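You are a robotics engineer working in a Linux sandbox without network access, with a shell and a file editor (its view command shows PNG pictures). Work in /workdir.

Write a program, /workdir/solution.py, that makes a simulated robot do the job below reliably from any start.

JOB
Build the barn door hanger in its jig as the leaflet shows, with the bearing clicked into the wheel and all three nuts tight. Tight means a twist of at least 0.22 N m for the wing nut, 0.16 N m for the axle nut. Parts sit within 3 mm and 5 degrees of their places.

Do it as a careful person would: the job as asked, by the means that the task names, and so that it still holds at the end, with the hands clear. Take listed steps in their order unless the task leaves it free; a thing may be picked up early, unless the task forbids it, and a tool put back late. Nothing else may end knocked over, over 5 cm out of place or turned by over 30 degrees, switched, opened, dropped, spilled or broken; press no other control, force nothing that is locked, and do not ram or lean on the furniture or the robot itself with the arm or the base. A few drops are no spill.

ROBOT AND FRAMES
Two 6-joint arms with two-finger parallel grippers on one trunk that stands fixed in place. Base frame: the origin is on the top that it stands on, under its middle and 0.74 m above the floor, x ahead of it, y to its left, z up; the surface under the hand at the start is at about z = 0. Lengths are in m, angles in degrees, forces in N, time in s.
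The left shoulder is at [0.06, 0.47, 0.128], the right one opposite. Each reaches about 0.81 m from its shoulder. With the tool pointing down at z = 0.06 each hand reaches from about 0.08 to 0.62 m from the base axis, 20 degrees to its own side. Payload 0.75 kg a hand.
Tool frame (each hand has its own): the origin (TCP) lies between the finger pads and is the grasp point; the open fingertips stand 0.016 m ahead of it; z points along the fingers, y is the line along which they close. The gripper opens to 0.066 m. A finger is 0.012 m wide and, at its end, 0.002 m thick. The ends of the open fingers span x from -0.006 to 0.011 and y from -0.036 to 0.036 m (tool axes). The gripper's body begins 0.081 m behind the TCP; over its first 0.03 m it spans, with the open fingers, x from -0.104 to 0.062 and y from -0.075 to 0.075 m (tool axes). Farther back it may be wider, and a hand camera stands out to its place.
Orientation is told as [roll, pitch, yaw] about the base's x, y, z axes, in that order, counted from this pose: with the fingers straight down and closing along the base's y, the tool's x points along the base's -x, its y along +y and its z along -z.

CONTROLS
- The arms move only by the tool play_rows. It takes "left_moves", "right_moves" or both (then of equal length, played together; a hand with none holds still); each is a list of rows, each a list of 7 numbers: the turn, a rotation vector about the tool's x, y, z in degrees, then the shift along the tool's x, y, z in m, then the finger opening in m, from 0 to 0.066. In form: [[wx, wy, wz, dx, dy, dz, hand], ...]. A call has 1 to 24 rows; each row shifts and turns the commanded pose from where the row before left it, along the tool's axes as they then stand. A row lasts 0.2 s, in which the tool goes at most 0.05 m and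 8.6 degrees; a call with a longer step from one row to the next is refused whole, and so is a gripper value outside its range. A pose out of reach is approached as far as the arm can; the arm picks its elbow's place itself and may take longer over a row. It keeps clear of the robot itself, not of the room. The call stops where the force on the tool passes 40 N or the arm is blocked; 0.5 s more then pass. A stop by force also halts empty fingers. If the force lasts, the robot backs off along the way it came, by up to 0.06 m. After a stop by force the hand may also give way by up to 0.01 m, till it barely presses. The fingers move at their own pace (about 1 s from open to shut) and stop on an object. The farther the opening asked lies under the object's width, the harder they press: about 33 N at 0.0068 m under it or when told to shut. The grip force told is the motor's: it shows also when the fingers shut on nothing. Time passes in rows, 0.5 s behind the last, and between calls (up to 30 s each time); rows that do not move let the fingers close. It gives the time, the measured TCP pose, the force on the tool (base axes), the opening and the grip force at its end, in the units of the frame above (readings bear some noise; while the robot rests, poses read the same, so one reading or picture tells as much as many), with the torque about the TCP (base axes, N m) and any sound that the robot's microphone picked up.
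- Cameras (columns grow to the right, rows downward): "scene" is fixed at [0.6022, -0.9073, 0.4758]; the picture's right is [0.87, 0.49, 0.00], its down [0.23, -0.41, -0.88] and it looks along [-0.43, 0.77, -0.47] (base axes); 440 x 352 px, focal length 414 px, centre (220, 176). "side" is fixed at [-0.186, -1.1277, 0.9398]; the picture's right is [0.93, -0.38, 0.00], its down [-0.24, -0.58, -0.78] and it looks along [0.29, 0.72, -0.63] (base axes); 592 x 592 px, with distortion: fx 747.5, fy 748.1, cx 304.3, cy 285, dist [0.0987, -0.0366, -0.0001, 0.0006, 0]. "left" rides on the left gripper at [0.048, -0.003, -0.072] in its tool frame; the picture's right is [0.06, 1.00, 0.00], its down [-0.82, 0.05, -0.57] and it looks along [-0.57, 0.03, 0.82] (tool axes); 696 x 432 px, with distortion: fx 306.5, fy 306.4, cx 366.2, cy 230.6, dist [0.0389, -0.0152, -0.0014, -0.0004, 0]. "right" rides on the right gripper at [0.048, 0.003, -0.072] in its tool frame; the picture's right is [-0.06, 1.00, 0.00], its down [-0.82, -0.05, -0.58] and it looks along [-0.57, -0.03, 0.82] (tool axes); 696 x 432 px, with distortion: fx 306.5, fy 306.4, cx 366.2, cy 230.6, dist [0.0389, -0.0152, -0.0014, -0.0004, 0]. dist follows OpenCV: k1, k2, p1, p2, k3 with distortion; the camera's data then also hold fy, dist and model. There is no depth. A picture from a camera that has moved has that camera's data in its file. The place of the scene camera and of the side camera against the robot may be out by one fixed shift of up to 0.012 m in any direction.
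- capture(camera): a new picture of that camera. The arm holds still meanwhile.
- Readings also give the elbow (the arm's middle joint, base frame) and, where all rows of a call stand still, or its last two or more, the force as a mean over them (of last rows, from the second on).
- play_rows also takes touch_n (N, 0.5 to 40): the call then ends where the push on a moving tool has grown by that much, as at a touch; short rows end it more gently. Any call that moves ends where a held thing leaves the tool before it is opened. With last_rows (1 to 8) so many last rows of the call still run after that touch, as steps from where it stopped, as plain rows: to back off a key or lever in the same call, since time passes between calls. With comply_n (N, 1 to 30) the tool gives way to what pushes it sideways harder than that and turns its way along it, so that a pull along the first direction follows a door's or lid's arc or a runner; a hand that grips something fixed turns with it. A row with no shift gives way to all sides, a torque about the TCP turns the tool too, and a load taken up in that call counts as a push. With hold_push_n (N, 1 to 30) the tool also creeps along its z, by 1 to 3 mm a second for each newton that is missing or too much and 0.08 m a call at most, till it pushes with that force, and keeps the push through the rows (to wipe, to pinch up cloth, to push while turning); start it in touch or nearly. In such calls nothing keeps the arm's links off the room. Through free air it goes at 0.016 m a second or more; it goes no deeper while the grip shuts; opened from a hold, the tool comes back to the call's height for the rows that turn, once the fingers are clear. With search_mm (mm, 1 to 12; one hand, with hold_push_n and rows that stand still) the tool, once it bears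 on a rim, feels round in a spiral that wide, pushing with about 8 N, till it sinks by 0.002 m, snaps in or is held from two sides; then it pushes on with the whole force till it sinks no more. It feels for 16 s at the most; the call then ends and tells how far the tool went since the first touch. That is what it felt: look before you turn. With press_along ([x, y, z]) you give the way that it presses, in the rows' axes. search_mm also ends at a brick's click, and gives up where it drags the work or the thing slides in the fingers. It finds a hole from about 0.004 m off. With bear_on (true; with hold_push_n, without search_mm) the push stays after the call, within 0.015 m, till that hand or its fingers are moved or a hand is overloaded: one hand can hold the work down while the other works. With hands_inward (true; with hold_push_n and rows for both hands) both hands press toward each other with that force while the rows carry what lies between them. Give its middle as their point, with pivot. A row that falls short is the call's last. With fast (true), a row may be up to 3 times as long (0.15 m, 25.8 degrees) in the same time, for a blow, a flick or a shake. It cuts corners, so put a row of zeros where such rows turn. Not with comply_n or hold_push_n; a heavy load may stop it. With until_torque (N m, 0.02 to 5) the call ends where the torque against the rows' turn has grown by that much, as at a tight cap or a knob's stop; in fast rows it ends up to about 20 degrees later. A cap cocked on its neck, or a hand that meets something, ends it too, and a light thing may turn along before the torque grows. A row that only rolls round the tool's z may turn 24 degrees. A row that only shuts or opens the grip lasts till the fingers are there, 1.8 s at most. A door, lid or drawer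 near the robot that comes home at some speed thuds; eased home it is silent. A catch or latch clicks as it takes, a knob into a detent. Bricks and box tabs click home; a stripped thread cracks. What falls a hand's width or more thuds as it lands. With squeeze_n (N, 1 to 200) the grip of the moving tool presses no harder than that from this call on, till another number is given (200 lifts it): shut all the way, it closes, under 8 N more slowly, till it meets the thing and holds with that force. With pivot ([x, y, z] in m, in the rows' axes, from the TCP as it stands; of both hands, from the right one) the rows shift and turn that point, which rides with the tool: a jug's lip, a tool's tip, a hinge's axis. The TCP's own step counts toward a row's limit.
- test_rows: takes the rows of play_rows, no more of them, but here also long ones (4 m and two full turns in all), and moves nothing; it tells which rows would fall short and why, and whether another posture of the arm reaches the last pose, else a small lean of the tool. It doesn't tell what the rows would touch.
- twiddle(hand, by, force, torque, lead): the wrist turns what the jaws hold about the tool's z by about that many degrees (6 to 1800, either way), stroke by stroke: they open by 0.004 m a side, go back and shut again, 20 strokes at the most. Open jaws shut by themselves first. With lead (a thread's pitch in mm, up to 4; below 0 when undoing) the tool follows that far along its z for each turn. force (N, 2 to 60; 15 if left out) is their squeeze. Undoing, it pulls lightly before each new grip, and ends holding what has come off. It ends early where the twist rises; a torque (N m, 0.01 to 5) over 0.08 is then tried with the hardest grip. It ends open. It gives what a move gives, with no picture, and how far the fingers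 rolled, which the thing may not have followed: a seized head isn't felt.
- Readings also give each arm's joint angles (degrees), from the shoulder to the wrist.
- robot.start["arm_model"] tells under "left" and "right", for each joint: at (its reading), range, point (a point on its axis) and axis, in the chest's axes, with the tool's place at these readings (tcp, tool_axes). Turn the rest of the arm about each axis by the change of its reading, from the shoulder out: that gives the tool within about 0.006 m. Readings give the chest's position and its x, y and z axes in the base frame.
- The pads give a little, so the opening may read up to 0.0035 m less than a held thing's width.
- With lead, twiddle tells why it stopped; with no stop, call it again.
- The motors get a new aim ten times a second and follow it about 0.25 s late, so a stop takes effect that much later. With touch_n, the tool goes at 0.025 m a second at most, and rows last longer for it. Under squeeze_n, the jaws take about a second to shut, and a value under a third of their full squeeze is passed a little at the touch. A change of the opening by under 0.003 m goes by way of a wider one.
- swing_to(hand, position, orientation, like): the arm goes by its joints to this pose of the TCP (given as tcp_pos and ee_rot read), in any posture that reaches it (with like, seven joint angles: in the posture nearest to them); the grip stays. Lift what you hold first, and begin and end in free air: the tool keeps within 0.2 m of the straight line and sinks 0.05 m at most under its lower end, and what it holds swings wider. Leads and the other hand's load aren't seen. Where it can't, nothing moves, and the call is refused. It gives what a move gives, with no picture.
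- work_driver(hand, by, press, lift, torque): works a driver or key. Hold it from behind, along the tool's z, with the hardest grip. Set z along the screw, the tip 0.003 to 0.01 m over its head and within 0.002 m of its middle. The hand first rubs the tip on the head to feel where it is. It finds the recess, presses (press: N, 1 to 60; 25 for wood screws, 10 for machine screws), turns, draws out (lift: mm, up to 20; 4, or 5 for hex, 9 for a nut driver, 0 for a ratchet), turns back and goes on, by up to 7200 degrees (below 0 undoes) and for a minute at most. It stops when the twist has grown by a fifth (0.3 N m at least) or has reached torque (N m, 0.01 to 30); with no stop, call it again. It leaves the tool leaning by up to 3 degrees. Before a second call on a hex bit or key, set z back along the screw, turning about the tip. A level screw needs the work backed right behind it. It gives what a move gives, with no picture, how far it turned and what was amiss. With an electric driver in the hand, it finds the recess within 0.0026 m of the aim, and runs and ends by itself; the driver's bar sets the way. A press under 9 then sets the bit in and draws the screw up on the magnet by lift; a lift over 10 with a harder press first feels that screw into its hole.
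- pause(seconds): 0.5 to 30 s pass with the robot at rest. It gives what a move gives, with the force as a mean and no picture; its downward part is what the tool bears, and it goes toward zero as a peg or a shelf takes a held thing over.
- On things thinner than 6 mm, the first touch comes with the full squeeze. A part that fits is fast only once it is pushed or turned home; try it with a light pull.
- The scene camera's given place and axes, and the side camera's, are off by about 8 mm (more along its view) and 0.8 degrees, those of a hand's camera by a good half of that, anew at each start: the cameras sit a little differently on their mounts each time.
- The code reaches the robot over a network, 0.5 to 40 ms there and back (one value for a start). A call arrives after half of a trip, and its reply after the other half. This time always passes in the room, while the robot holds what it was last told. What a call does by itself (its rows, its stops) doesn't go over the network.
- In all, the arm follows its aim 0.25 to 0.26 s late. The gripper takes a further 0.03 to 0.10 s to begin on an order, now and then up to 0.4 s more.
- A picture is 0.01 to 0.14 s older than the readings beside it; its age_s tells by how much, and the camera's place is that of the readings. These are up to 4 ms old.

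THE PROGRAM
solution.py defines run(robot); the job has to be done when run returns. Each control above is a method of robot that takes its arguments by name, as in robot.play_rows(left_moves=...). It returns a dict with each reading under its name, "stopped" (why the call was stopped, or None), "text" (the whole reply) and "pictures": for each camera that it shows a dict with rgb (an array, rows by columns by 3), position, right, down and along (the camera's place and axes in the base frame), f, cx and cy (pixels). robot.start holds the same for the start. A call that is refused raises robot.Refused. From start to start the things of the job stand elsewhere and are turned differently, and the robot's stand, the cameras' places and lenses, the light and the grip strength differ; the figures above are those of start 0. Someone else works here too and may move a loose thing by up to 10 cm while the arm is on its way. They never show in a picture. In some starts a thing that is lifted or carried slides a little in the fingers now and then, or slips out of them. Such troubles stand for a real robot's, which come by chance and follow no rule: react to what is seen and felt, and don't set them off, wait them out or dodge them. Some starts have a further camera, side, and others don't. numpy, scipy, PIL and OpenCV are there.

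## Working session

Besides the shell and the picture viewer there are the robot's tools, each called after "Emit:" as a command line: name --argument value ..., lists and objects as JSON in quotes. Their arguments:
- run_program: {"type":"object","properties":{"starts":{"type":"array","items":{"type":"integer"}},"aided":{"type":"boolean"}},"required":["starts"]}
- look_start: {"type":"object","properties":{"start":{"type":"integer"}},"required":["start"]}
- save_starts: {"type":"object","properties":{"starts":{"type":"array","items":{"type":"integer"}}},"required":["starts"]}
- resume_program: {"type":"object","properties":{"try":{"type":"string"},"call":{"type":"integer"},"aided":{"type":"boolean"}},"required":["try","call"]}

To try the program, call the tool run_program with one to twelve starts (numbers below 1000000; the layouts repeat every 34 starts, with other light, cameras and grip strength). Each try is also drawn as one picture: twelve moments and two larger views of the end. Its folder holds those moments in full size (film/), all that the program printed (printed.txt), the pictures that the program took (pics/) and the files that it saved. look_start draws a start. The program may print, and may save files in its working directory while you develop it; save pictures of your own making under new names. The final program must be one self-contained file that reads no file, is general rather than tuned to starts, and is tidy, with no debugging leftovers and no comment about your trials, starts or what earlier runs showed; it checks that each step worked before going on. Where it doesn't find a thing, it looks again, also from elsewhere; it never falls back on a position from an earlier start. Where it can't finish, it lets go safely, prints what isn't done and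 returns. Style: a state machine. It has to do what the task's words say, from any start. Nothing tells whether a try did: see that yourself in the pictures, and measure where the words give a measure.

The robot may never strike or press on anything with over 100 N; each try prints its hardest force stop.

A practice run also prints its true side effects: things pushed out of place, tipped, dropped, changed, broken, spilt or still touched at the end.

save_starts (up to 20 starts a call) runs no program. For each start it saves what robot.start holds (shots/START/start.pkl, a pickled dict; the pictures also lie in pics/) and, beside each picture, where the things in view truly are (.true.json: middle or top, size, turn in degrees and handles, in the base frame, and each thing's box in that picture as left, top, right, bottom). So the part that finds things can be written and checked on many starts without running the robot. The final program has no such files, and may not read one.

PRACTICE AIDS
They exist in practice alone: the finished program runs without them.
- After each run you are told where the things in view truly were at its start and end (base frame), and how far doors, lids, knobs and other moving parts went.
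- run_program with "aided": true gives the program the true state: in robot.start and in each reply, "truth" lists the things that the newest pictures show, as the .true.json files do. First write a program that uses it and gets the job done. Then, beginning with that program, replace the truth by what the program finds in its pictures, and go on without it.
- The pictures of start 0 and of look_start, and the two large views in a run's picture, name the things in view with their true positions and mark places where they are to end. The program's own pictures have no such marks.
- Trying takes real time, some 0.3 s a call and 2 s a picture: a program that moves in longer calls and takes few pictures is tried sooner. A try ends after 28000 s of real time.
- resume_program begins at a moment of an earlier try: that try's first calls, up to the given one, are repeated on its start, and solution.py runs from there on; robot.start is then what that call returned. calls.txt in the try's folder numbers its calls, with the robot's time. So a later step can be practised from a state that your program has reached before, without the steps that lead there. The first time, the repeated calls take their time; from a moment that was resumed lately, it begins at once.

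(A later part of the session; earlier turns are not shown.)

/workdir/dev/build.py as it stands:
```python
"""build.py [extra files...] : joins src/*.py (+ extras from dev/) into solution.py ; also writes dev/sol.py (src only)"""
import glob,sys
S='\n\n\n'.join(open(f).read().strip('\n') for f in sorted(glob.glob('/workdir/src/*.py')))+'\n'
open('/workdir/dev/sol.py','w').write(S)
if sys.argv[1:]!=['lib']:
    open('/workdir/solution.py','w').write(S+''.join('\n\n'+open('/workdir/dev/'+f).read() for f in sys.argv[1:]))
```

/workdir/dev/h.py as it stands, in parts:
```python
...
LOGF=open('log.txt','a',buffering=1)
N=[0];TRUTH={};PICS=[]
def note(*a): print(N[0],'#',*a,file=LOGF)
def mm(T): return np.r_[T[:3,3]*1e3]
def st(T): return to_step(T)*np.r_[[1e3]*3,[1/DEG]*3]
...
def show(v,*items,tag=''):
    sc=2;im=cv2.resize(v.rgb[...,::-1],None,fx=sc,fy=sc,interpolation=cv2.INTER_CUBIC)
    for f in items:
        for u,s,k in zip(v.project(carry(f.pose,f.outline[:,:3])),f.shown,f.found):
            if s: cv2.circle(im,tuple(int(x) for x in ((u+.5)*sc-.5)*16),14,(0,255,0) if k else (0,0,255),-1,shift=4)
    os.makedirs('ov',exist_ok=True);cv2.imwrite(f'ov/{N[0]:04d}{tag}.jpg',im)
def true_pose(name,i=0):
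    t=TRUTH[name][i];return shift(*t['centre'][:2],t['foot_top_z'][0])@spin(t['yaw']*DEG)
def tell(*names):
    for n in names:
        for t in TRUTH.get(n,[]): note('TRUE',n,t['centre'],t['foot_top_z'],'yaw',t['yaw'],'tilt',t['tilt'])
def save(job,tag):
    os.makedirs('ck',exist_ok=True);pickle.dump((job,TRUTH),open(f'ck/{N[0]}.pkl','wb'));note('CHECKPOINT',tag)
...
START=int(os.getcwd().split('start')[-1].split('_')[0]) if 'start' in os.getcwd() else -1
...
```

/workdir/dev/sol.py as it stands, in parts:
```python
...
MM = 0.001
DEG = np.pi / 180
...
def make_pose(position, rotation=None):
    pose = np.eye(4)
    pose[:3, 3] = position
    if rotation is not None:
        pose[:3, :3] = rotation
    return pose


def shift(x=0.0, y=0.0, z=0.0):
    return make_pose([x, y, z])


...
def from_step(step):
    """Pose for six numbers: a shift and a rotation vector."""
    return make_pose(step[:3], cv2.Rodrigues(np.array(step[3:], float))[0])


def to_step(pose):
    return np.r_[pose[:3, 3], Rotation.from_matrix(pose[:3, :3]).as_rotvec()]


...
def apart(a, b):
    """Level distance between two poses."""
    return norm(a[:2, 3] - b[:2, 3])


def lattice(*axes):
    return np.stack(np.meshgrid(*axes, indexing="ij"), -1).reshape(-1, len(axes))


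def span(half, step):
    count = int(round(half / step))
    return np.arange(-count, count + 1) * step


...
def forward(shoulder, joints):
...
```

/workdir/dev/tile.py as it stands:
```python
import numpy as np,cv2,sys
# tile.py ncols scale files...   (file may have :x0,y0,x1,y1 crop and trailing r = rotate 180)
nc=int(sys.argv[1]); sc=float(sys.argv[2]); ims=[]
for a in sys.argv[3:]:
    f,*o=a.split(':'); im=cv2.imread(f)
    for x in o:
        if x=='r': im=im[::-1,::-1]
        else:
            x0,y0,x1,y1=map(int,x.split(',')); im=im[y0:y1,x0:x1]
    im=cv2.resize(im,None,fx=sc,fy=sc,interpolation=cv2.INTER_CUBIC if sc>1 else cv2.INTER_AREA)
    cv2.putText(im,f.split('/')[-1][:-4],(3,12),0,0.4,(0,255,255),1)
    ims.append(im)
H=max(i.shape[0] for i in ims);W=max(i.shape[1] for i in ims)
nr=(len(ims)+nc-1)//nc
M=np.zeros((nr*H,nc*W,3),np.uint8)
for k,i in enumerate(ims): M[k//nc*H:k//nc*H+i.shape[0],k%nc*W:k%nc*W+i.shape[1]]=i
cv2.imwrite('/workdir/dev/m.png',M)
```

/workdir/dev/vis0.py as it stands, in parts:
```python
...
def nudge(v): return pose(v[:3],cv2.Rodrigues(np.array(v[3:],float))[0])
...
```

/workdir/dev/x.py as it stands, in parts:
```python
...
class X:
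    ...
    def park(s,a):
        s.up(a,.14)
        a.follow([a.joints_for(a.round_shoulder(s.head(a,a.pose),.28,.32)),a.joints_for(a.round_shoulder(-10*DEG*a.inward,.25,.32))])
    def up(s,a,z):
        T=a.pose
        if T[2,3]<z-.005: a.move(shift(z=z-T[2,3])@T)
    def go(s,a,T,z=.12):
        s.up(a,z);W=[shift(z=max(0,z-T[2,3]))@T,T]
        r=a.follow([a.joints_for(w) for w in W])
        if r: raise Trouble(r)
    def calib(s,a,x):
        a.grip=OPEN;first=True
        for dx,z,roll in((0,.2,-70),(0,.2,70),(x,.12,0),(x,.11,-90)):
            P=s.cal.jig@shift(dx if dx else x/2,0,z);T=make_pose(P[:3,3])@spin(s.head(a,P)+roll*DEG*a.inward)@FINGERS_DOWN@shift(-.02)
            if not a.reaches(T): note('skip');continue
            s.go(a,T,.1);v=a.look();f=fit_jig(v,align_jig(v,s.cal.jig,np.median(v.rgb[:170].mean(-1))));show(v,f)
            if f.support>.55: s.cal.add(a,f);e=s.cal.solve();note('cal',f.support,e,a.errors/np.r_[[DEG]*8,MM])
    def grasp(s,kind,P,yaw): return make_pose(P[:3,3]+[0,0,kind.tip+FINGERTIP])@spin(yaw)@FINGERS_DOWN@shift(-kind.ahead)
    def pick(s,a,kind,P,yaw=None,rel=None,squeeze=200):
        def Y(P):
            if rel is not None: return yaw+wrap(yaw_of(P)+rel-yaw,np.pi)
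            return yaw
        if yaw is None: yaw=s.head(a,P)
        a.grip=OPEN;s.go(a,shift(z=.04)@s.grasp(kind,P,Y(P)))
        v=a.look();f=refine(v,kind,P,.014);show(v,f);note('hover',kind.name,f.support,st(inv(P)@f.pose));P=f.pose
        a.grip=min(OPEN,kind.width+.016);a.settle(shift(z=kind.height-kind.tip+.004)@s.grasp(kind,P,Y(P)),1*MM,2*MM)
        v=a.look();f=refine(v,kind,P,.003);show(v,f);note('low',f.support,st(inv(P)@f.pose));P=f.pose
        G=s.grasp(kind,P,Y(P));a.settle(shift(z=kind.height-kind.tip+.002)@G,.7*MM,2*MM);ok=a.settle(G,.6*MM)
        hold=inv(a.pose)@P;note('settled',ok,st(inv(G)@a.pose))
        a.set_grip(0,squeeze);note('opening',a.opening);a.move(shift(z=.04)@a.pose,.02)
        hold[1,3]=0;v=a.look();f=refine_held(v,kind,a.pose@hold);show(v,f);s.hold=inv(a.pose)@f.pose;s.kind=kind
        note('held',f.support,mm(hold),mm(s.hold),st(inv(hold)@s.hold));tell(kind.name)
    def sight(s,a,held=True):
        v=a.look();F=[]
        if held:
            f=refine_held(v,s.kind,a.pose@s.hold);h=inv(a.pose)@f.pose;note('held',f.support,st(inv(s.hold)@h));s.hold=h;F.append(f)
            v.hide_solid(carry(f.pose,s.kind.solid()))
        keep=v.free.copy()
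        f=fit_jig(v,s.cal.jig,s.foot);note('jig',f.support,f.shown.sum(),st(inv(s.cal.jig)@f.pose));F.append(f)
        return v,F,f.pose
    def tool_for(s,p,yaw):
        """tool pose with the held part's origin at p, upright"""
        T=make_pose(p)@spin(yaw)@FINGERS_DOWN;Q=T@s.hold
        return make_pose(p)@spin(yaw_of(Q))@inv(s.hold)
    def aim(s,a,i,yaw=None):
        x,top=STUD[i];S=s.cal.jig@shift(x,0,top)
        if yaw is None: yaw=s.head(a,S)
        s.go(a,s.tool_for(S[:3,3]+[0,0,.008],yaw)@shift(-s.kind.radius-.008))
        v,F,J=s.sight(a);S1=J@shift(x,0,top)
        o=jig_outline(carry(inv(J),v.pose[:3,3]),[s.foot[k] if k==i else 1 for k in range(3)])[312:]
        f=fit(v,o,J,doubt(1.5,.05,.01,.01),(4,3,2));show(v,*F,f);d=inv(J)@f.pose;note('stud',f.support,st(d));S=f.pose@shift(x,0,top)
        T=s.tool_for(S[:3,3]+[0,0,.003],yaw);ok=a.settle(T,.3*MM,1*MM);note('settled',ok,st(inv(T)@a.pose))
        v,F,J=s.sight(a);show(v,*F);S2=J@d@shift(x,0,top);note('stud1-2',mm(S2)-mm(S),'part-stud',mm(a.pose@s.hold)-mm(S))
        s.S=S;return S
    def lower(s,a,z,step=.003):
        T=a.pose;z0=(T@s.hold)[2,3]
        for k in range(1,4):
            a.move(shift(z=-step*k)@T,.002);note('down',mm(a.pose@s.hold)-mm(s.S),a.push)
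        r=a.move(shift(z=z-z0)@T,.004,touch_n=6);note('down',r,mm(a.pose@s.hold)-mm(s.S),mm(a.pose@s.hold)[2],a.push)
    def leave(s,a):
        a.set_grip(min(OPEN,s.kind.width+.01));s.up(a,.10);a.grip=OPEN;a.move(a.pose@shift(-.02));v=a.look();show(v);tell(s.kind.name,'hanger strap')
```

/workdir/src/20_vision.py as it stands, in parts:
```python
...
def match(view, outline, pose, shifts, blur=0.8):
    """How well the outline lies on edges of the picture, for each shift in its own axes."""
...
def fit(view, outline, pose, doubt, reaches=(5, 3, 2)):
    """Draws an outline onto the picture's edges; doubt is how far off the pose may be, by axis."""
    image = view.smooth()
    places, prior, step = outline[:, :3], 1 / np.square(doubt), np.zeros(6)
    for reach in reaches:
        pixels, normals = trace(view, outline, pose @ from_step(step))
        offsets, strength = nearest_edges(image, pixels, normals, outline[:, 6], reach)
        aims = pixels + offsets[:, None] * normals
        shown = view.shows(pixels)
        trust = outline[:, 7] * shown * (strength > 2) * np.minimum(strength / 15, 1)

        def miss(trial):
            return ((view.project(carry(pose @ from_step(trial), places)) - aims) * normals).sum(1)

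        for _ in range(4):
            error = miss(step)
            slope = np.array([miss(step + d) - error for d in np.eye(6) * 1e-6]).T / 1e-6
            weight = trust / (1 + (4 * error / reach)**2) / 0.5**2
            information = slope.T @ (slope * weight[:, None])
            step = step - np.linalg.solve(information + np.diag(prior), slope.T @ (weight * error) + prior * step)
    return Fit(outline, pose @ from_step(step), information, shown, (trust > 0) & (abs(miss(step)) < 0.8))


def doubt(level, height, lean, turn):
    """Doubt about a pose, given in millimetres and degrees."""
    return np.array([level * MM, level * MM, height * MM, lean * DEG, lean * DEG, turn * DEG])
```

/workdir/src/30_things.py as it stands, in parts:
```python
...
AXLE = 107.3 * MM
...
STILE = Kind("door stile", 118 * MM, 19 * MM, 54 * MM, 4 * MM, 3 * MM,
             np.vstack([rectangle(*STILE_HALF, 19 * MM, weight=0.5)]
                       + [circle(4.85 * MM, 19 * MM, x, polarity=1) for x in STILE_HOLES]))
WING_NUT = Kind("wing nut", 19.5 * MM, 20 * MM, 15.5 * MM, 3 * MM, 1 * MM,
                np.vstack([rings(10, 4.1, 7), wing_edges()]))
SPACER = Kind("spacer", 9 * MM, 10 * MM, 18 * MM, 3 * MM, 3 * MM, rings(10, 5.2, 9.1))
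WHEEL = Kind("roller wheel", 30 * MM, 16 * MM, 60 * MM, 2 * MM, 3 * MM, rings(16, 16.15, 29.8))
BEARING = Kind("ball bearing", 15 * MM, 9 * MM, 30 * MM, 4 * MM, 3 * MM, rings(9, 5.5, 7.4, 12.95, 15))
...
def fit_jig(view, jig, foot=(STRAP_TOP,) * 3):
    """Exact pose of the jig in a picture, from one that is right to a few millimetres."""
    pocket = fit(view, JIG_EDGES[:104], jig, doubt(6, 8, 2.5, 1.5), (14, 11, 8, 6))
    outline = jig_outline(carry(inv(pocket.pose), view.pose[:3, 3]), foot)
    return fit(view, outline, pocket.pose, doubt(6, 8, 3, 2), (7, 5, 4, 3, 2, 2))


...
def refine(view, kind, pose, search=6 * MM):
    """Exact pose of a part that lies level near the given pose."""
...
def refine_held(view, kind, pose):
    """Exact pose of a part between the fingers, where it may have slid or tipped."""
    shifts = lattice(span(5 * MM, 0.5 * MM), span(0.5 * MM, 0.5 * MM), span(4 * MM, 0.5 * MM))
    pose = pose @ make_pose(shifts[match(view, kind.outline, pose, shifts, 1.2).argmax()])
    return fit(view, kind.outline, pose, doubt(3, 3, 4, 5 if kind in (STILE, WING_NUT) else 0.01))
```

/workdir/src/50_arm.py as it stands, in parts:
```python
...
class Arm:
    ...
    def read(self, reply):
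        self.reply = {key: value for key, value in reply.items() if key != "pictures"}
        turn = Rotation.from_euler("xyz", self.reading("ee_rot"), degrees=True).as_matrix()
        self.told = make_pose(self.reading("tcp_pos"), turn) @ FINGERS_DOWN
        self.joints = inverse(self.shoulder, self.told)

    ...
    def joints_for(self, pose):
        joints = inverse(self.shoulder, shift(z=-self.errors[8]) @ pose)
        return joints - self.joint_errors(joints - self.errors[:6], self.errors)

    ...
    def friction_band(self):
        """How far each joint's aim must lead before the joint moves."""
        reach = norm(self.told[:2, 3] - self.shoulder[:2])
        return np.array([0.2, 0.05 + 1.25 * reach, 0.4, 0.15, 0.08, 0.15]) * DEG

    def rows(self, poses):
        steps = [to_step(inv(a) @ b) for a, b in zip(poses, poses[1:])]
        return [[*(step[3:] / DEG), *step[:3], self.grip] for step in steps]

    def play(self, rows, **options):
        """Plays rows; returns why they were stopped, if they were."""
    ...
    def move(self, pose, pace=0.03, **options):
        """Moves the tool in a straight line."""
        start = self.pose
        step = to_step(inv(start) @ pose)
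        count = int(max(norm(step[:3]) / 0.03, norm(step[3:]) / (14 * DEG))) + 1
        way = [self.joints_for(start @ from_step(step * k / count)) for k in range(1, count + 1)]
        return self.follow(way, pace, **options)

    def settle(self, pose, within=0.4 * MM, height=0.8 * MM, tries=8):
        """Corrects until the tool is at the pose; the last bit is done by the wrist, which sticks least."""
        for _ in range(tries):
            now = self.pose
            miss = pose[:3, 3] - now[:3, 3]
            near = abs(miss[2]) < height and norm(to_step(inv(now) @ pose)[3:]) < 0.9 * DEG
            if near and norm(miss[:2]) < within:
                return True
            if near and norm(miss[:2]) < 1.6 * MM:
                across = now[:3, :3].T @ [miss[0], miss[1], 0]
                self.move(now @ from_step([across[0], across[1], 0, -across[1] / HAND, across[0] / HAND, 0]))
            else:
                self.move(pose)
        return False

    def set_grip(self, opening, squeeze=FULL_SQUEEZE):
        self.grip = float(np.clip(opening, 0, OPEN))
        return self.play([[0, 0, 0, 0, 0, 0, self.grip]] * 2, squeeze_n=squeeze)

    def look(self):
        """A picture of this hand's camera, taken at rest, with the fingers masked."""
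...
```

```bash
cd /workdir && python3 - <<'E'
f='src/50_arm.py';s=open(f).read()
a=s.index("    def settle(self");b=s.index("    def set_grip")
s=s[:a]+'''    def nudge(self, change):
        """Shifts the tool a little without turning its aim, allowing for the slack of each joint."""
        start, band = self.joints, self.friction_band()
        slope = np.array([to_step(inv(self.told) @ forward(self.shoulder, start + d)) for d in np.eye(6) * 1e-6]).T / 1e-6
        per_shift = inv(slope)[:, :3]
        wanted = self.pose[:3, :3].T @ change
        aim = wanted.copy()
        for _ in range(40):
            lead = self.slack + per_shift @ aim
            aim += 0.5 * (wanted - slope[:3] @ (lead - np.clip(lead, -band, band)))
        aim = wanted + np.clip(aim - wanted, -14 * MM, 14 * MM)
        stopped = self.play([[0, 0, 0, *aim, self.grip]])
        if not stopped:
            self.slack = np.clip(self.slack + per_shift @ aim - (self.joints - start), -band, band)
        return stopped

    def sink(self, place, within=0.4 * MM):
        """Comes down onto a place from above in ever smaller steps, correcting sideways as it goes."""
        for _ in range(14):
            miss = place - self.pose[:3, 3]
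            if miss[2] > -0.6 * MM and norm(miss[:2]) < within:
                return True
            drop = max(miss[2], min(0.45 * miss[2], -1.5 * MM)) if miss[2] < 0 else max(miss[2] - 1 * MM, 0)
            self.nudge(np.r_[0.85 * miss[:2], drop])
        return False

'''+s[b:]
s=s.replace("""        steps = [to_step(inv(a) @ b) for a, b in zip(poses, poses[1:])]
        return [[*(step[3:] / DEG), *step[:3], self.grip] for step in steps]
""","""        rows = []
        for before, after in zip(poses, poses[1:]):
            step = to_step(inv(before) @ after)
            if norm(step[:3]) > 0.049 or norm(step[3:]) > 8.5 * DEG:
                rows += self.rows([before, before @ from_step(step / 2), after])
            else:
                rows.append([*(step[3:] / DEG), *step[:3], self.grip])
        return rows
""")
open(f,'w').write(s)
f='src/30_things.py';s=open(f).read()
s=s.replace('''    return fit(view, outline, pocket.pose, doubt(6, 8, 3, 2), (7, 5, 4, 3, 2, 2))
''','''    sides = fit(view, outline, pocket.pose, doubt(6, 8, 3, 2), (7, 5, 3))
    shifts = lattice(span(15 * MM, 0.5 * MM), [0], [0])
    along = shifts[match(view, outline[abs(outline[:, 3]) < 0.9], sides.pose, shifts, 1.5).argmax()]
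    return fit(view, outline, sides.pose @ make_pose(along), doubt(6, 8, 3, 2), (5, 3, 2, 2))
''')
s=s.replace('''    shifts = lattice(span(5 * MM, 0.5 * MM), span(0.5 * MM, 0.5 * MM), span(4 * MM, 0.5 * MM))
    pose = pose @ make_pose(shifts[match(view, kind.outline, pose, shifts, 1.2).argmax()])
    return fit(view, kind.outline, pose, doubt(3, 3, 4, 5 if kind in (STILE, WING_NUT) else 0.01))''','''    shifts = lattice(span(4 * MM, 0.4 * MM), span(4 * MM, 0.4 * MM), [0])
    pose = pose @ make_pose(shifts[match(view, kind.outline, pose, shifts, 1.2).argmax()])
    return fit(view, kind.outline, pose, doubt(3, 0.3, 0.3, 5 if kind in (STILE, WING_NUT) else 0.01), (3, 2, 2))''')
open(f,'w').write(s)
f='src/20_vision.py';s=open(f).read()
s=s.replace("(strength > 2)","(strength > 1.3)")
open(f,'w').write(s)
f='dev/x.py';s=open(f).read()
s=s.replace('''        v=a.look();f=refine(v,kind,P,.014);show(v,f);note('hover',kind.name,f.support,st(inv(P)@f.pose));P=f.pose
''','''        v=a.look();f=refine(v,kind,P,.014);show(v,f);note('hover',kind.name,f.support,st(inv(P)@f.pose))
        if f.support<.3:
            s.up(a,.2);s.robot.capture(camera='side');P=min((true_pose(kind.name,i) for i in range(len(TRUTH[kind.name]))),key=lambda Q:apart(P,Q))
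            s.go(a,shift(z=.04)@s.grasp(kind,P,Y(P)));v=a.look();f=refine(v,kind,P,.014);show(v,f);note('hover',kind.name,f.support,st(inv(P)@f.pose))
        P=f.pose
''')
s=s.replace("a.settle(shift(z=kind.height-kind.tip+.004)@s.grasp(kind,P,Y(P)),1*MM,2*MM)","a.move(shift(z=kind.height-kind.tip+.008)@s.grasp(kind,P,Y(P)))")
s=s.replace("a.settle(shift(z=kind.height-kind.tip+.002)@G,.7*MM,2*MM);ok=a.settle(G,.6*MM)","a.sink(G[:3,3]+[0,0,kind.height-kind.tip+.002],1*MM);ok=a.sink(G[:3,3],.7*MM)")
s=s.replace("T=s.tool_for(S[:3,3]+[0,0,.003],yaw);ok=a.settle(T,.3*MM,1*MM)","T=s.tool_for(S[:3,3]+[0,0,.003]+off,yaw);a.move(shift(z=.014)@T);a.move(shift(z=.008)@T);ok=a.sink(T[:3,3]);s.T=T")
s=s.replace("def aim(s,a,i,yaw=None):","def aim(s,a,i,yaw=None,off=0):").replace("S[:3,3]+[0,0,.008],yaw)@shift(-s.kind.radius-.008)","S[:3,3]+[0,0,.020],yaw)@shift(-s.kind.width/2-.002)")
a=s.index("    def lower");b=s.index("    def leave")
s=s[:a]+'''    def enter(s,a,depth=.004):
        f0=a.push
        for k in range(12):
            m=s.T[:3,3]-a.pose[:3,3];a.nudge(np.r_[.7*m[:2],-.0012]);e=(a.pose@s.hold)[:3,3]-s.S[:3,3];note('down',e*1e3,a.push)
            if e[2]<-depth: return True
            if a.push>f0+6: return False
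    def search(s,a,r=5,push=8):
        r=a.play([[0,0,0,0,0,0,a.grip]]*2,hold_push_n=push,search_mm=r);note('searched',mm(a.pose@s.hold)-mm(s.S),a.push)
    def lower(s,a,z):
        T=a.pose;z0=(T@s.hold)[2,3]
        r=a.move(shift(z=z-z0)@T,.004,touch_n=6);note('lowered',mm(a.pose@s.hold)-mm(s.S),mm(a.pose@s.hold)[2],a.push)
'''+s[b:]
open(f,'w').write(s)
f='dev/h.py';s=open(f).read()
s=s.replace("            o={a:b","            ex={a:str(b).replace('the force on the tool changed by as much as was asked; the commanded pose now lies on the row\\'s line, as far along as the tool got','TOUCH') for a,b in ex.items()}\n            o={a:b")
s=s.replace("def note(*a): print(N[0],'#',*a,file=LOGF)","def note(*a): print(N[0],'#',*[f'{x:.4g}' if isinstance(x,float) else x for x in a],file=LOGF)")
open(f,'w').write(s)
E
cat > dev/e1.py <<'E'
def main(robot):
    s=X(robot)
    if START==0:
        a=s.R;s.park(s.L);s.calib(a,AXLE);save(s,'cal')
        for kind,z,off in((SPACER,.017,0),(WHEEL,.027,.002),(BEARING,.034,0)):
            s.pick(a,kind,s.where[kind.name][0],yaw=90*DEG);save(s,'picked')
            s.aim(a,2,off=np.array([off,0,0]));save(s,'aimed')
            if not s.enter(a): s.search(a)
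            s.lower(a,z-.004);s.leave(a);s.foot[2]=z+kind.height+.003;save(s,'placed')
    else:
        a=s.L;s.park(s.R);s.calib(a,-.09);save(s,'cal')
        s.pick(a,STILE,s.where[STILE.name][0],rel=90*DEG,yaw=-165*DEG);save(s,'picked')
        C=lambda J,z:J@shift(-.0843,0,z)@inv(s.hold)
        note(a.joints_for(C(s.cal.jig,.06))/DEG)
        s.go(a,C(s.cal.jig,.072)@shift(-.035));v,F,J=s.sight(a);show(v,*F);s.T=C(J,.054)
        a.move(C(J,.068));a.move(C(J,.062));ok=a.sink(s.T[:3,3]);note(ok,st(inv(s.T)@a.pose));v,F,J2=s.sight(a);show(v,*F);s.S=J@shift(-.0843,0,.051);save(s,'aimed')
        if not s.enter(a): s.search(a)
        s.lower(a,.012);s.leave(a);s.foot[:2]=[.036]*2;save(s,'placed')
        s.pick(a,WING_NUT,s.where['wing nut'][0],rel=0);save(s,'picked')
        s.aim(a,0);save(s,'aimed');s.enter(a);v=a.look();show(v);tell('wing nut')
E
python3 dev/build.py h.py x.py e1.py; grep '#' runs/011_start34/log.txt | cut -c1-150
```

```text
1 # skip
1 # skip
4 # cal 0.8179271708683473 [0.02] [ 0.   -0.04  0.02 -2.11  0.4   0.01 -0.01  0.    0.04]
7 # cal 0.7476635514018691 [0.76 0.96] [ 0.   -0.03  0.02 -1.87  0.42  0.69 -0.03 -0.   -0.03]
7 # CHECKPOINT cal
10 # hover door stile 0.015151515151515152 [-3.94 -9.2   0.05 -0.   -0.    2.33]
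20 # low 0.037037037037037035 [-3.15  2.83 -0.17  0.01  0.    2.04]
23 # settled True [ 0.43  0.16  0.4   0.06  0.05 -0.08]
24 # opening 0.0
27 # held 0.023255813953488372 [ 2.55  0.   19.61] [ 2.5  -3.5  23.59] [-3.5  -0.05 -3.99  0.04 -0.03 -0.22]
27 # TRUE door stile [0.336, 0.035, 0.01] [0.0, 0.019] yaw 99.0 tilt 0
27 # CHECKPOINT picked
27 # [-75.72  33.61  68.34   1.9   77.77 103.48]
```

Emit:
run_program --starts '[0,34]' --aided true

```text
start 0: the program ran to its end; ended at 160 s after 173 calls; force stops 0; side effects: none; picture: runs/013_start0/film.png
truly, at the start (base frame, m): door stile middle [0.427, 0.069, 0.01], turned 115.0 degrees; spacer middle [0.222, -0.354, 0.005], turned -58.0 degrees; roller wheel middle [0.051, -0.293, 0.008], turned -180.0 degrees; washer middle [0.195, -0.425, 0.015], turned -90.0 degrees; wing nut middle [0.184, 0.324, 0.01], turned 31.0 degrees; wing nut middle [0.139, 0.135, 0.01], turned -94.0 degrees; ball bearing middle [0.291, -0.438, 0.005], turned -31.0 degrees; axle nut middle [0.115, -0.185, 0.007], turned -89.0 degrees; hanger strap middle [0.195, -0.099, 0.039], turned -90.0 degrees; leaflet middle [0.52, -0.419, 0.133], turned -96.0 degrees
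truly, at the end (base frame, m): door stile middle [0.427, 0.069, 0.01], turned 115.0 degrees; spacer middle [0.195, -0.205, 0.022], turned -80.0 degrees; roller wheel middle [0.195, -0.206, 0.035], turned 151.0 degrees; washer middle [0.195, -0.425, 0.015], turned -90.0 degrees; wing nut middle [0.184, 0.324, 0.01], turned 31.0 degrees; wing nut middle [0.139, 0.135, 0.01], turned -94.0 degrees; ball bearing middle [0.142, -0.266, 0.012], turned -23.0 degrees; axle nut middle [0.115, -0.185, 0.007], turned -89.0 degrees; hanger strap middle [0.195, -0.099, 0.039], turned -90.0 degrees; leaflet middle [0.52, -0.419, 0.133], turned -96.0 degrees

start 34: the program ran to its end; ended at 104 s after 108 calls; force stops 2, the hardest at 48 N; side effects: hanger wing0 is still touched; picture: runs/013_start34/film.png
truly, at the start (base frame, m): door stile middle [0.427, 0.069, 0.01], turned 115.0 degrees; spacer middle [0.222, -0.354, 0.005], turned -58.0 degrees; roller wheel middle [0.051, -0.293, 0.008], turned -180.0 degrees; washer middle [0.195, -0.425, 0.015], turned -90.0 degrees; wing nut middle [0.184, 0.324, 0.01], turned 31.0 degrees; wing nut middle [0.139, 0.135, 0.01], turned -94.0 degrees; ball bearing middle [0.291, -0.438, 0.005], turned -31.0 degrees; axle nut middle [0.115, -0.185, 0.007], turned -89.0 degrees; hanger strap middle [0.195, -0.099, 0.039], turned -90.0 degrees; leaflet middle [0.52, -0.419, 0.133], turned -96.0 degrees
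truly, at the end (base frame, m): door stile middle [0.427, 0.069, 0.01], turned 115.0 degrees; spacer middle [0.222, -0.354, 0.005], turned -58.0 degrees; roller wheel middle [0.051, -0.293, 0.008], turned -180.0 degrees; washer middle [0.195, -0.425, 0.015], turned -90.0 degrees; wing nut middle [0.194, -0.001, 0.056], turned -77.0 degrees; wing nut middle [0.139, 0.135, 0.01], turned -94.0 degrees; ball bearing middle [0.291, -0.438, 0.005], turned -31.0 degrees; axle nut middle [0.115, -0.185, 0.007], turned -89.0 degrees; hanger strap middle [0.195, -0.083, 0.041], turned -90.0 degrees; leaflet middle [0.52, -0.419, 0.133], turned -96.0 degrees
```

```bash
cd /workdir && for r in runs/013_start0 runs/013_start34; do grep -E '#|stopped|search|Error|reach' $r/log.txt | cut -c1-330; done
```

```text
4 # cal 0.841 [0.02] [ 0.   -0.28 -0.28  2.32 -1.03  0.   -0.03 -0.04  0.01]
7 # cal 0.952 [0.58 0.82] [ 0.   -0.14 -0.45  2.46 -0.85 -0.49 -0.02 -0.07  0.19]
10 # cal 0.8 [0.63 0.96 0.66] [ 0.   -0.43 -0.24  2.44 -0.79 -1.17 -0.07 -0.   -0.46]
13 # cal 0.891 [0.52 1.15 0.68 0.91] [ 0.   -0.55 -0.28  2.38 -0.85 -0.91  0.03  0.08 -0.65]
13 # CHECKPOINT cal
17 # hover spacer 0.2167 [10.64 10.9  -0.1  -0.   -0.   -0.  ]
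22 # hover spacer 0.8833 [1.95 1.82 3.81 0.09 0.03 0.  ]
25 # low 0.7167 [ 0.29 -0.2  -0.53  0.05  0.    0.  ]
31 # settled True [0.41 0.03 1.21 0.03 0.   0.45]
32 # opening 0.0175
35 # held 0.3778 [ 2.59  0.   17.79] [ 2.09 -0.19 17.9 ] [-0.24  0.48 -0.11 -0.05 -0.1   0.  ]
35 # TRUE spacer [0.162, -0.324, 0.042] [0.037, 0.047] yaw -47 tilt 1
35 # CHECKPOINT picked
39 # held 0.6222 [ 0.35 -0.71  0.12  0.1   0.07  0.  ]
39 # jig 0.8686 137 [ 0.83  0.71 -1.26  0.07 -0.77 -0.16]
39 # stud 0.7188 [-0.01 -0.04  0.   -0.   -0.   -0.  ]
55 # settled False [ 0.07  0.92 -0.15 -0.01  0.68  0.05]
57 # held 0.5682 [-0.06 -0.01 -0.08 -0.07 -0.01  0.  ]
57 # jig 0.8319 113 [ 0.94  1.28 -0.5   0.27 -0.23 -0.27]
57 # stud1-2 [ 0.15 -0.72 -0.24] part-stud [-0.88  0.22  3.1 ]
57 # CHECKPOINT aimed
58 # down [-0.47  0.5   3.03] 8.8
59 # down [-0.22  0.75  3.04] 9.9
60 # down [0.29 1.27 2.55] 11.1
61 63s r search 2 | 200.5 -211.2 71.4 | -1.7 1.0 63.4 |F 0 1 -1 |T 0.05 |g 17.2 34 {'hold_push_n': 8, 'search_mm': 5} {'stopped': 'stopped in row 2 (right hand): it sank and bears again, or is held from two sides; the commanded pose is now the measured one', 'the right tool went since the first touch': '[-0.0014, -0.0036, -0.010
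61 # searched [-0.64 -2.1  -8.68] -1.2
62 64s r move<lower 12 | 200.3 -211.2 71.0 | -1.7 1.0 63.3 |F 1 3 -2 |T -0.04 |g 17.2 33 {'touch_n': 6} {'stopped': 'stopped in row 2 (right hand): TOUCH', 'stopped in row 2 (right hand)': 'TOUCH'}
62 # lowered [-0.84 -2.1  -9.08] 56.1 -1.5
67 # TRUE spacer [0.195, -0.206, 0.022] [0.017, 0.027] yaw -80 tilt 0
67 # TRUE hanger strap [0.195, -0.1, 0.039] [0.012, 0.065] yaw -90 tilt 0
67 # CHECKPOINT placed
71 # hover roller wheel 0.5833 [-2.83  0.81 -1.55  0.1   0.11 -0.  ]
74 # low 0.5463 [-0.29 -0.    0.17  0.02  0.02 -0.  ]
93 # settled False [ 0.92  0.08  1.33 -0.25  2.14  0.64]
94 # opening 0.0597
97 # held 0.4396 [ 1.45  0.   16.73] [ 2.05  0.02 16.69] [ 0.03  0.59  0.06 -0.06  0.07 -0.  ]
97 # TRUE roller wheel [0.054, -0.287, 0.048] [0.04, 0.056] yaw -179 tilt 0
97 # CHECKPOINT picked
101 # held 0.5652 [-0.15 -0.37 -0.18  0.52  0.07  0.  ]
101 # jig 0.7849 172 [ 0.42  0.71  0.2   0.33  0.06 -0.16]
101 # stud 0.4062 [-0.15  0.52  0.   -0.   -0.    0.  ]
109 # settled True [-0.04  0.11  1.33  0.21 -0.07 -0.16]
111 # held 0.5109 [-0.    0.03  0.11  0.38 -0.09 -0.  ]
111 # jig 0.8333 174 [ 0.87  0.82  0.36  0.13  0.07 -0.14]
111 # stud1-2 [ 0.39 -0.46  0.13] part-stud [2.05 0.12 1.88]
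111 # CHECKPOINT aimed
112 # down [2.9  0.78 1.89] -1.3
113 # down [3.12 0.8  1.79] -0.6
114 # down [3.18 1.05 0.8 ] 0.8
115 # down [ 2.9   0.56 -0.11] 4.9
116 116s r search 2 | 200.8 -208.0 69.8 | -2.7 2.4 63.2 |F 1 1 1 |T 0.06 |g 59.7 33 {'hold_push_n': 8, 'search_mm': 5} {'stopped': 'stopped in row 2 (right hand): it sank and bears again, or is held from two sides; the commanded pose is now the measured one', 'the right tool went since the first touch': '[-0.0032, 0.0013, -0.008
116 # searched [-0.09  1.78 -9.22] 0.6
117 118s r move<lower 10 | 200.8 -208.1 69.7 | -2.7 2.4 63.2 |F 0 -1 0 |T 0.01 |g 59.7 33 {'touch_n': 6} {'stopped': 'stopped in row 2 (right hand): TOUCH', 'stopped in row 2 (right hand)': 'TOUCH'}
117 # lowered [-0.09  1.68 -9.32] 55.77 0.1
122 # TRUE roller wheel [0.195, -0.206, 0.035] [0.027, 0.043] yaw 151 tilt 0
122 # TRUE hanger strap [0.195, -0.099, 0.039] [0.012, 0.065] yaw -90 tilt 0
122 # CHECKPOINT placed
126 # hover ball bearing 0.7429 [ 0.91  7.55 -0.69 -0.01  0.08  0.  ]
129 # low 0.6786 [-0.08 -0.62  0.3   0.1   0.08  0.  ]
135 # settled True [-0.39 -0.56 -0.17  0.12 -0.03 -0.4 ]
136 # opening 0.0289
139 # held 0.4052 [ 3.39  0.   20.17] [ 2.83 -0.37 20.18] [ 0.02  0.68 -0.02  0.05 -0.17  0.  ]
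139 # TRUE ball bearing [0.29, -0.438, 0.043] [0.038, 0.047] yaw -31 tilt 1
139 # CHECKPOINT picked
143 # held 0.4609 [-0.07 -0.16  0.26  0.31  0.04 -0.  ]
143 # jig 0.4043 141 [ 9.    0.78  0.59  3.57 -4.82  0.81]
143 # stud 0.1875 [-0.16  0.22  0.    0.   -0.    0.  ]
159 # settled False [-0.17 -0.25  0.92  0.25 -0.25 -0.  ]
161 # held 0.487 [ 0.21 -0.16  0.42  0.17  0.16 -0.  ]
161 # jig 0.4809 131 [ 8.56  2.98 -4.68  0.8  -4.52 -2.4 ]
161 # stud1-2 [-0.28  0.17 -5.77] part-stud [ 0.38 -0.29  2.49]
161 # CHECKPOINT aimed
162 # down [ 0.04 -0.24  1.28] 1.8
163 # down [-0.22 -0.41 -0.12] 1.9
164 # down [ 0.46  0.21 -1.3 ] 3.6
165 # down [ 0.18  0.14 -1.6 ] 3.9
166 # down [ 0.23 -0.05 -3.5 ] 3.5
167 # down [ 0.58  0.68 -5.1 ] 3.1
168 156s r move<lower 10 | 199.4 -211.8 79.2 | -2.2 1.1 63.3 |F -1 -1 -2 |T -0.07 |g 28.9 33 {'touch_n': 6} {'stopped': 'stopped in row 4 (right hand): TOUCH', 'stopped in row 4 (right hand)': 'TOUCH'}
168 # lowered [  0.47  -0.34 -11.72] 62.58 -2.2
173 # TRUE ball bearing [0.142, -0.266, 0.012] [-0.002, 0.027] yaw -23 tilt 37
173 # TRUE hanger strap [0.195, -0.099, 0.039] [0.012, 0.065] yaw -90 tilt 0
173 # CHECKPOINT placed
1 # skip
1 # skip
4 # cal 0.7927 [0.02] [ 0.   -0.05  0.01 -2.16  0.42  0.01 -0.01  0.    0.04]
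7 # cal 0.7752 [0.98 0.99] [ 0.   -0.07  0.07 -1.93  0.14 -0.34  0.    0.01 -0.05]
7 # CHECKPOINT cal
11 # hover door stile 0.8598 [-4.39  7.34 -0.64 -0.04  0.26  1.17]
14 # low 0.8529 [0.43 0.41 0.09 0.05 0.04 0.02]
25 29s l nudge<sink<pick 1 | 426.0 63.4 37.0 | 4.0 3.3 -155.0 |F -5 6 -0 |T 0.02 |g 65.9 0  {'stopped': 'stopped in row 1 (left hand): the force on the tool passed its limit at 41 N (the readings are from after the stop); the commanded pose is now the measured one', 'stopped in row 1 (left hand)': 'the force on the tool passed i
31 33s l nudge<sink<pick 1 | 425.4 63.7 39.1 | 7.4 4.3 -154.5 |F -3 4 2 |T 0.03 |g 65.9 0  {'stopped': 'stopped in row 1 (left hand): the force on the tool passed its limit at 48 N (the readings are from after the stop); the commanded pose is now the measured one', 'stopped in row 1 (left hand)': 'the force on the tool passed it
31 # settled False [  1.     1.01 -19.57  -7.75   2.45  -0.08]
32 # opening 0
35 # held 0.3053 [ 0.31  0.   39.12] [ 4.86  2.45 39.66] [-2.48 -4.56 -0.01  0.    0.01  0.01]
35 # TRUE door stile [0.427, 0.069, 0.01] [0.0, 0.019] yaw 115 tilt 0
35 # CHECKPOINT picked
35 # [-74.67  41.66  51.43   1.39  94.58 -75.31]
39 # held 0.2872 [-4.41 -0.93 -0.   -0.   -0.02  0.22]
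39 # jig 0.8052 77 [0.4  0.4  0.08 0.32 0.09 0.06]
46 # True [-0.05 -0.07  0.4   0.38 -0.41 -0.53]
48 # held 0.2842 [ 3.39 -0.93 -0.14 -0.01 -0.01 -0.44]
48 # jig 0.9231 26 [-0.   -0.07 -2.73  0.68  0.29  0.  ]
48 # CHECKPOINT aimed
49 # down [-0.84 -5.23  2.16] -0.1
50 # down [-1.47 -4.76  2.23] 0.5
51 # down [-1.37 -4.67  0.93] 2.8
52 # down [-1.48 -4.07 -0.67] 2
53 # down [-1.27 -4.26 -1.68] 2.4
54 # down [-1.42 -2.92 -4.63] 1.4
55 # lowered [ -1.5   -1.91 -37.77] 13.44 3.4
60 # TRUE door stile [0.427, 0.069, 0.01] [0.0, 0.019] yaw 115 tilt 0
60 # TRUE hanger strap [0.195, -0.083, 0.041] [0.012, 0.07] yaw -90 tilt 1
60 # CHECKPOINT placed
64 # hover wing nut 0.75 [-5.5  -3.1   1.37  0.03 -0.02  1.  ]
67 # low 0.775 [-0.32 -0.19 -0.02 -0.05 -0.01  0.  ]
75 # settled True [-0.56  0.19  0.55  0.42 -0.34 -0.52]
76 # opening 0.0155
79 # held 0.4478 [ 1.67  0.   18.44] [ 1.35 -0.03 18.25] [ 0.32 -0.03  0.19  0.06 -0.08  0.19]
79 # TRUE wing nut [0.182, 0.324, 0.049] [0.039, 0.059] yaw 31 tilt 0
79 # TRUE wing nut [0.139, 0.135, 0.01] [0.0, 0.02] yaw -94 tilt 0
79 # CHECKPOINT picked
83 # held 0.5294 [-0.24  0.32  0.18 -0.13 -0.07  0.25]
83 # jig 0.707 157 [ 5.71  0.76 -1.08  0.58  0.32  0.16]
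83 # stud 0 [-0.  0.  0. -0. -0. -0.]
98 # settled True [ 0.06  0.32  0.63  0.03 -0.8   0.15]
100 # held 0.6515 [-0.15 -0.15  0.19  0.21 -0.05 -0.48]
100 # jig 0.6894 161 [ 0.85  0.5   0.2   0.1  -0.23 -0.04]
100 # stud1-2 [0.44 5.35 0.3 ] part-stud [0.07 0.   2.54]
100 # CHECKPOINT aimed
101 # down [-0.   -0.35  1.23] 1
102 # down [ 0.22 -1.21  0.73] 1.7
103 # down [ 0.23 -1.21  0.53] 1.9
104 # down [-0.08 -0.57 -0.67] 1.9
105 # down [-0.58  0.46 -2.37] 1.5
106 # down [-0.35  0.34 -4.17] 1.4
108 # TRUE wing nut [0.194, -0.001, 0.056] [0.046, 0.066] yaw -77 tilt 1
108 # TRUE wing nut [0.139, 0.135, 0.01] [0.0, 0.02] yaw -94 tilt 0
```

```bash
cd /workdir && grep -v '#' runs/013_start34/log.txt | awk '$1>=9 && $1<=26' | cut -c1-105; echo;  grep -v '#' runs/013_start0/log.txt | awk '($1>=40 && $1<=55)||($1>=75&&$1<=88)' | cut -c1-105; cd runs/013_start0/ov; python3 /workdir/dev/tile.py 3 0.8 0035.jpg:400,100,1000,500 0039.jpg:400,100,1000,500 0057.jpg:400,100,1000,500 0101.jpg:400,100,1000,500 0143.jpg:400,100,1000,500 ../../013_start34/ov/0014.jpg:400,100,1000,500 ../../013_start34/ov/0067.jpg:400,100,1000,500 ../../013_start34/ov/0079.jpg:400,100,1000,500 ../../013_start34/ov/0083.jpg:400,100,1000,500
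```

```text
9 18s l go<pick 3 | 434.1 73.6 61.7 | 0.2 0.8 -154.4 |F 2 -2 4 |T 0.08 |g 66.1 0  
10 18s l look<pick 1 | 434.3 73.6 60.5 | 0.2 0.8 -154.4 |F 3 -4 3 |T 0.10 |g 66.1 0  
12 20s l move<pick 1 | 423.5 63.0 42.3 | -0.6 1.8 -155.0 |F 1 -1 3 |T -0.10 |g 66.1 0  
13 20s l look<pick 1 | 423.3 62.9 41.5 | -0.6 1.8 -155.0 |F 4 -2 3 |T -0.07 |g 66.1 0  
15 21s l nudge<sink<pick 1 | 423.4 64.5 38.6 | -0.7 1.8 -155.0 |F 3 -5 3 |T 0.10 |g 66.1 0  
16 22s l nudge<sink<pick 1 | 423.3 65.4 37.3 | -1.2 1.7 -155.0 |F -14 13 -0 |T 0.13 |g 66.1 0  
17 23s l nudge<sink<pick 1 | 425.3 64.9 36.8 | -1.2 1.6 -155.0 |F -13 12 -1 |T 0.11 |g 66.1 0  
18 23s l nudge<sink<pick 1 | 426.8 62.9 34.4 | -0.4 1.8 -155.0 |F 6 -7 9 |T -0.03 |g 65.2 0  
19 24s l nudge<sink<pick 1 | 426.9 62.6 34.4 | 0.2 2.0 -155.0 |F 7 -10 12 |T -0.01 |g 66.1 0  
20 25s l nudge<sink<pick 1 | 426.6 62.9 34.9 | 1.0 2.3 -155.1 |F 8 -11 14 |T -0.04 |g 65.5 0  
21 26s l nudge<sink<pick 1 | 426.2 63.0 35.2 | 1.6 2.4 -155.1 |F 8 -9 18 |T -0.03 |g 65.5 0  
22 26s l nudge<sink<pick 1 | 426.0 63.2 35.6 | 2.4 2.7 -155.1 |F 8 -9 23 |T 0.00 |g 65.5 0  
23 27s l nudge<sink<pick 1 | 425.9 63.1 35.8 | 2.9 2.9 -155.0 |F 7 -9 29 |T 0.02 |g 65.9 0  
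24 28s l nudge<sink<pick 1 | 425.8 63.1 36.1 | 3.4 3.0 -155.0 |F 6 -10 36 |T 0.04 |g 66.1 0  
25 29s l nudge<sink<pick 1 | 426.0 63.4 37.0 | 4.0 3.3 -155.0 |F -5 6 -0 |T 0.02 |g 65.9 0  {'stopped': '
26 29s l nudge<sink<pick 1 | 426.1 63.2 37.3 | 4.7 3.4 -155.0 |F 8 -8 9 |T -0.05 |g 66.1 0  

40 44s r move<aim 1 | 199.6 -205.3 98.3 | -2.1 1.4 63.0 |F 5 8 -0 |T 0.16 |g 17.5 33  
41 45s r move<aim 1 | 199.5 -207.9 90.9 | -1.9 2.0 63.0 |F 1 2 4 |T -0.10 |g 17.5 33  
42 46s r nudge<sink<aim 1 | 201.8 -209.2 87.7 | -1.9 1.9 63.0 |F 0 2 5 |T -0.16 |g 17.5 33  
43 46s r nudge<sink<aim 1 | 202.1 -209.2 85.7 | -1.9 1.9 63.0 |F 2 0 4 |T 0.02 |g 17.5 33  
44 47s r nudge<sink<aim 1 | 201.8 -209.4 84.0 | -1.8 1.9 63.0 |F 1 1 4 |T 0.03 |g 17.5 33  
45 48s r nudge<sink<aim 1 | 202.1 -209.3 83.1 | -1.9 1.9 63.0 |F 2 -1 8 |T 0.09 |g 17.5 33  
46 48s r nudge<sink<aim 1 | 202.2 -209.0 83.0 | -1.9 2.4 63.0 |F -3 -9 4 |T -0.02 |g 17.5 33  
47 49s r nudge<sink<aim 1 | 202.2 -209.0 83.0 | -1.9 2.4 63.0 |F 1 0 4 |T 0.09 |g 17.5 33  
48 50s r nudge<sink<aim 1 | 202.2 -208.9 83.0 | -1.9 2.4 62.9 |F 5 5 4 |T 0.07 |g 17.5 33  
49 51s r nudge<sink<aim 1 | 202.1 -208.9 83.0 | -1.9 2.4 62.9 |F 6 5 5 |T 0.11 |g 17.5 33  
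50 51s r nudge<sink<aim 1 | 200.9 -208.3 83.1 | -2.0 2.4 63.0 |F 4 6 2 |T 0.08 |g 17.5 33  
51 52s r nudge<sink<aim 1 | 200.8 -208.3 83.1 | -2.0 2.4 63.0 |F 3 4 1 |T 0.02 |g 17.5 33  
52 53s r nudge<sink<aim 1 | 200.8 -208.3 83.1 | -2.0 2.4 63.0 |F 3 6 1 |T -0.02 |g 17.5 33  
53 54s r nudge<sink<aim 1 | 200.7 -208.3 83.1 | -2.0 2.4 63.0 |F 2 6 1 |T -0.13 |g 17.5 33  
54 54s r nudge<sink<aim 1 | 200.7 -208.4 83.1 | -2.0 2.4 63.2 |F 2 7 2 |T -0.09 |g 17.5 33  
55 55s r nudge<sink<aim 1 | 200.7 -208.4 83.2 | -2.0 2.4 63.2 |F -2 1 3 |T -0.06 |g 17.5 33  
75 73s r nudge<sink<pick 1 | 60.6 -295.7 34.5 | -1.7 1.2 90.9 |F -3 1 4 |T -0.05 |g 65.9 0  
76 74s r nudge<sink<pick 1 | 60.7 -297.1 32.6 | -1.7 1.2 90.9 |F -1 2 4 |T -0.05 |g 65.9 0  
77 75s r nudge<sink<pick 1 | 60.6 -298.3 29.1 | -1.7 2.1 90.9 |F -1 -7 1 |T -0.03 |g 65.9 0  
78 76s r nudge<sink<pick 1 | 60.4 -297.2 29.5 | -1.7 2.1 90.9 |F -1 -6 -1 |T -0.03 |g 65.9 0  
79 76s r nudge<sink<pick 1 | 60.6 -296.4 29.7 | -1.7 2.1 90.9 |F -1 -6 -1 |T -0.04 |g 65.9 0  
80 77s r nudge<sink<pick 1 | 60.5 -294.4 23.8 | -1.6 1.2 91.0 |F -2 1 4 |T -0.05 |g 65.9 0  
81 78s r nudge<sink<pick 1 | 60.5 -295.6 18.9 | -1.6 1.2 91.0 |F 0 2 5 |T -0.05 |g 65.9 0  
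82 78s r nudge<sink<pick 1 | 60.8 -296.1 16.7 | -1.6 1.2 90.9 |F 2 2 4 |T 0.12 |g 65.9 0  
83 79s r nudge<sink<pick 1 | 60.8 -296.9 15.2 | -1.6 1.2 90.9 |F 2 2 5 |T 0.03 |g 65.9 0  
84 80s r nudge<sink<pick 1 | 59.9 -298.1 13.5 | -1.7 2.1 90.7 |F 3 -8 2 |T 0.04 |g 65.9 0  
85 81s r nudge<sink<pick 1 | 59.9 -297.9 13.5 | -1.7 2.4 90.6 |F -0 -11 7 |T -0.18 |g 65.9 0  
86 81s r nudge<sink<pick 1 | 59.9 -297.8 13.5 | -1.7 2.6 90.6 |F -1 -13 10 |T -0.21 |g 65.9 0  
87 82s r nudge<sink<pick 1 | 59.9 -297.8 13.5 | -1.7 2.7 90.6 |F -2 -13 11 |T -0.25 |g 65.9 0  
88 83s r nudge<sink<pick 1 | 59.9 -297.7 13.5 | -1.7 2.9 90.5 |F -3 -13 6 |T -0.27 |g 65.9 0  
```

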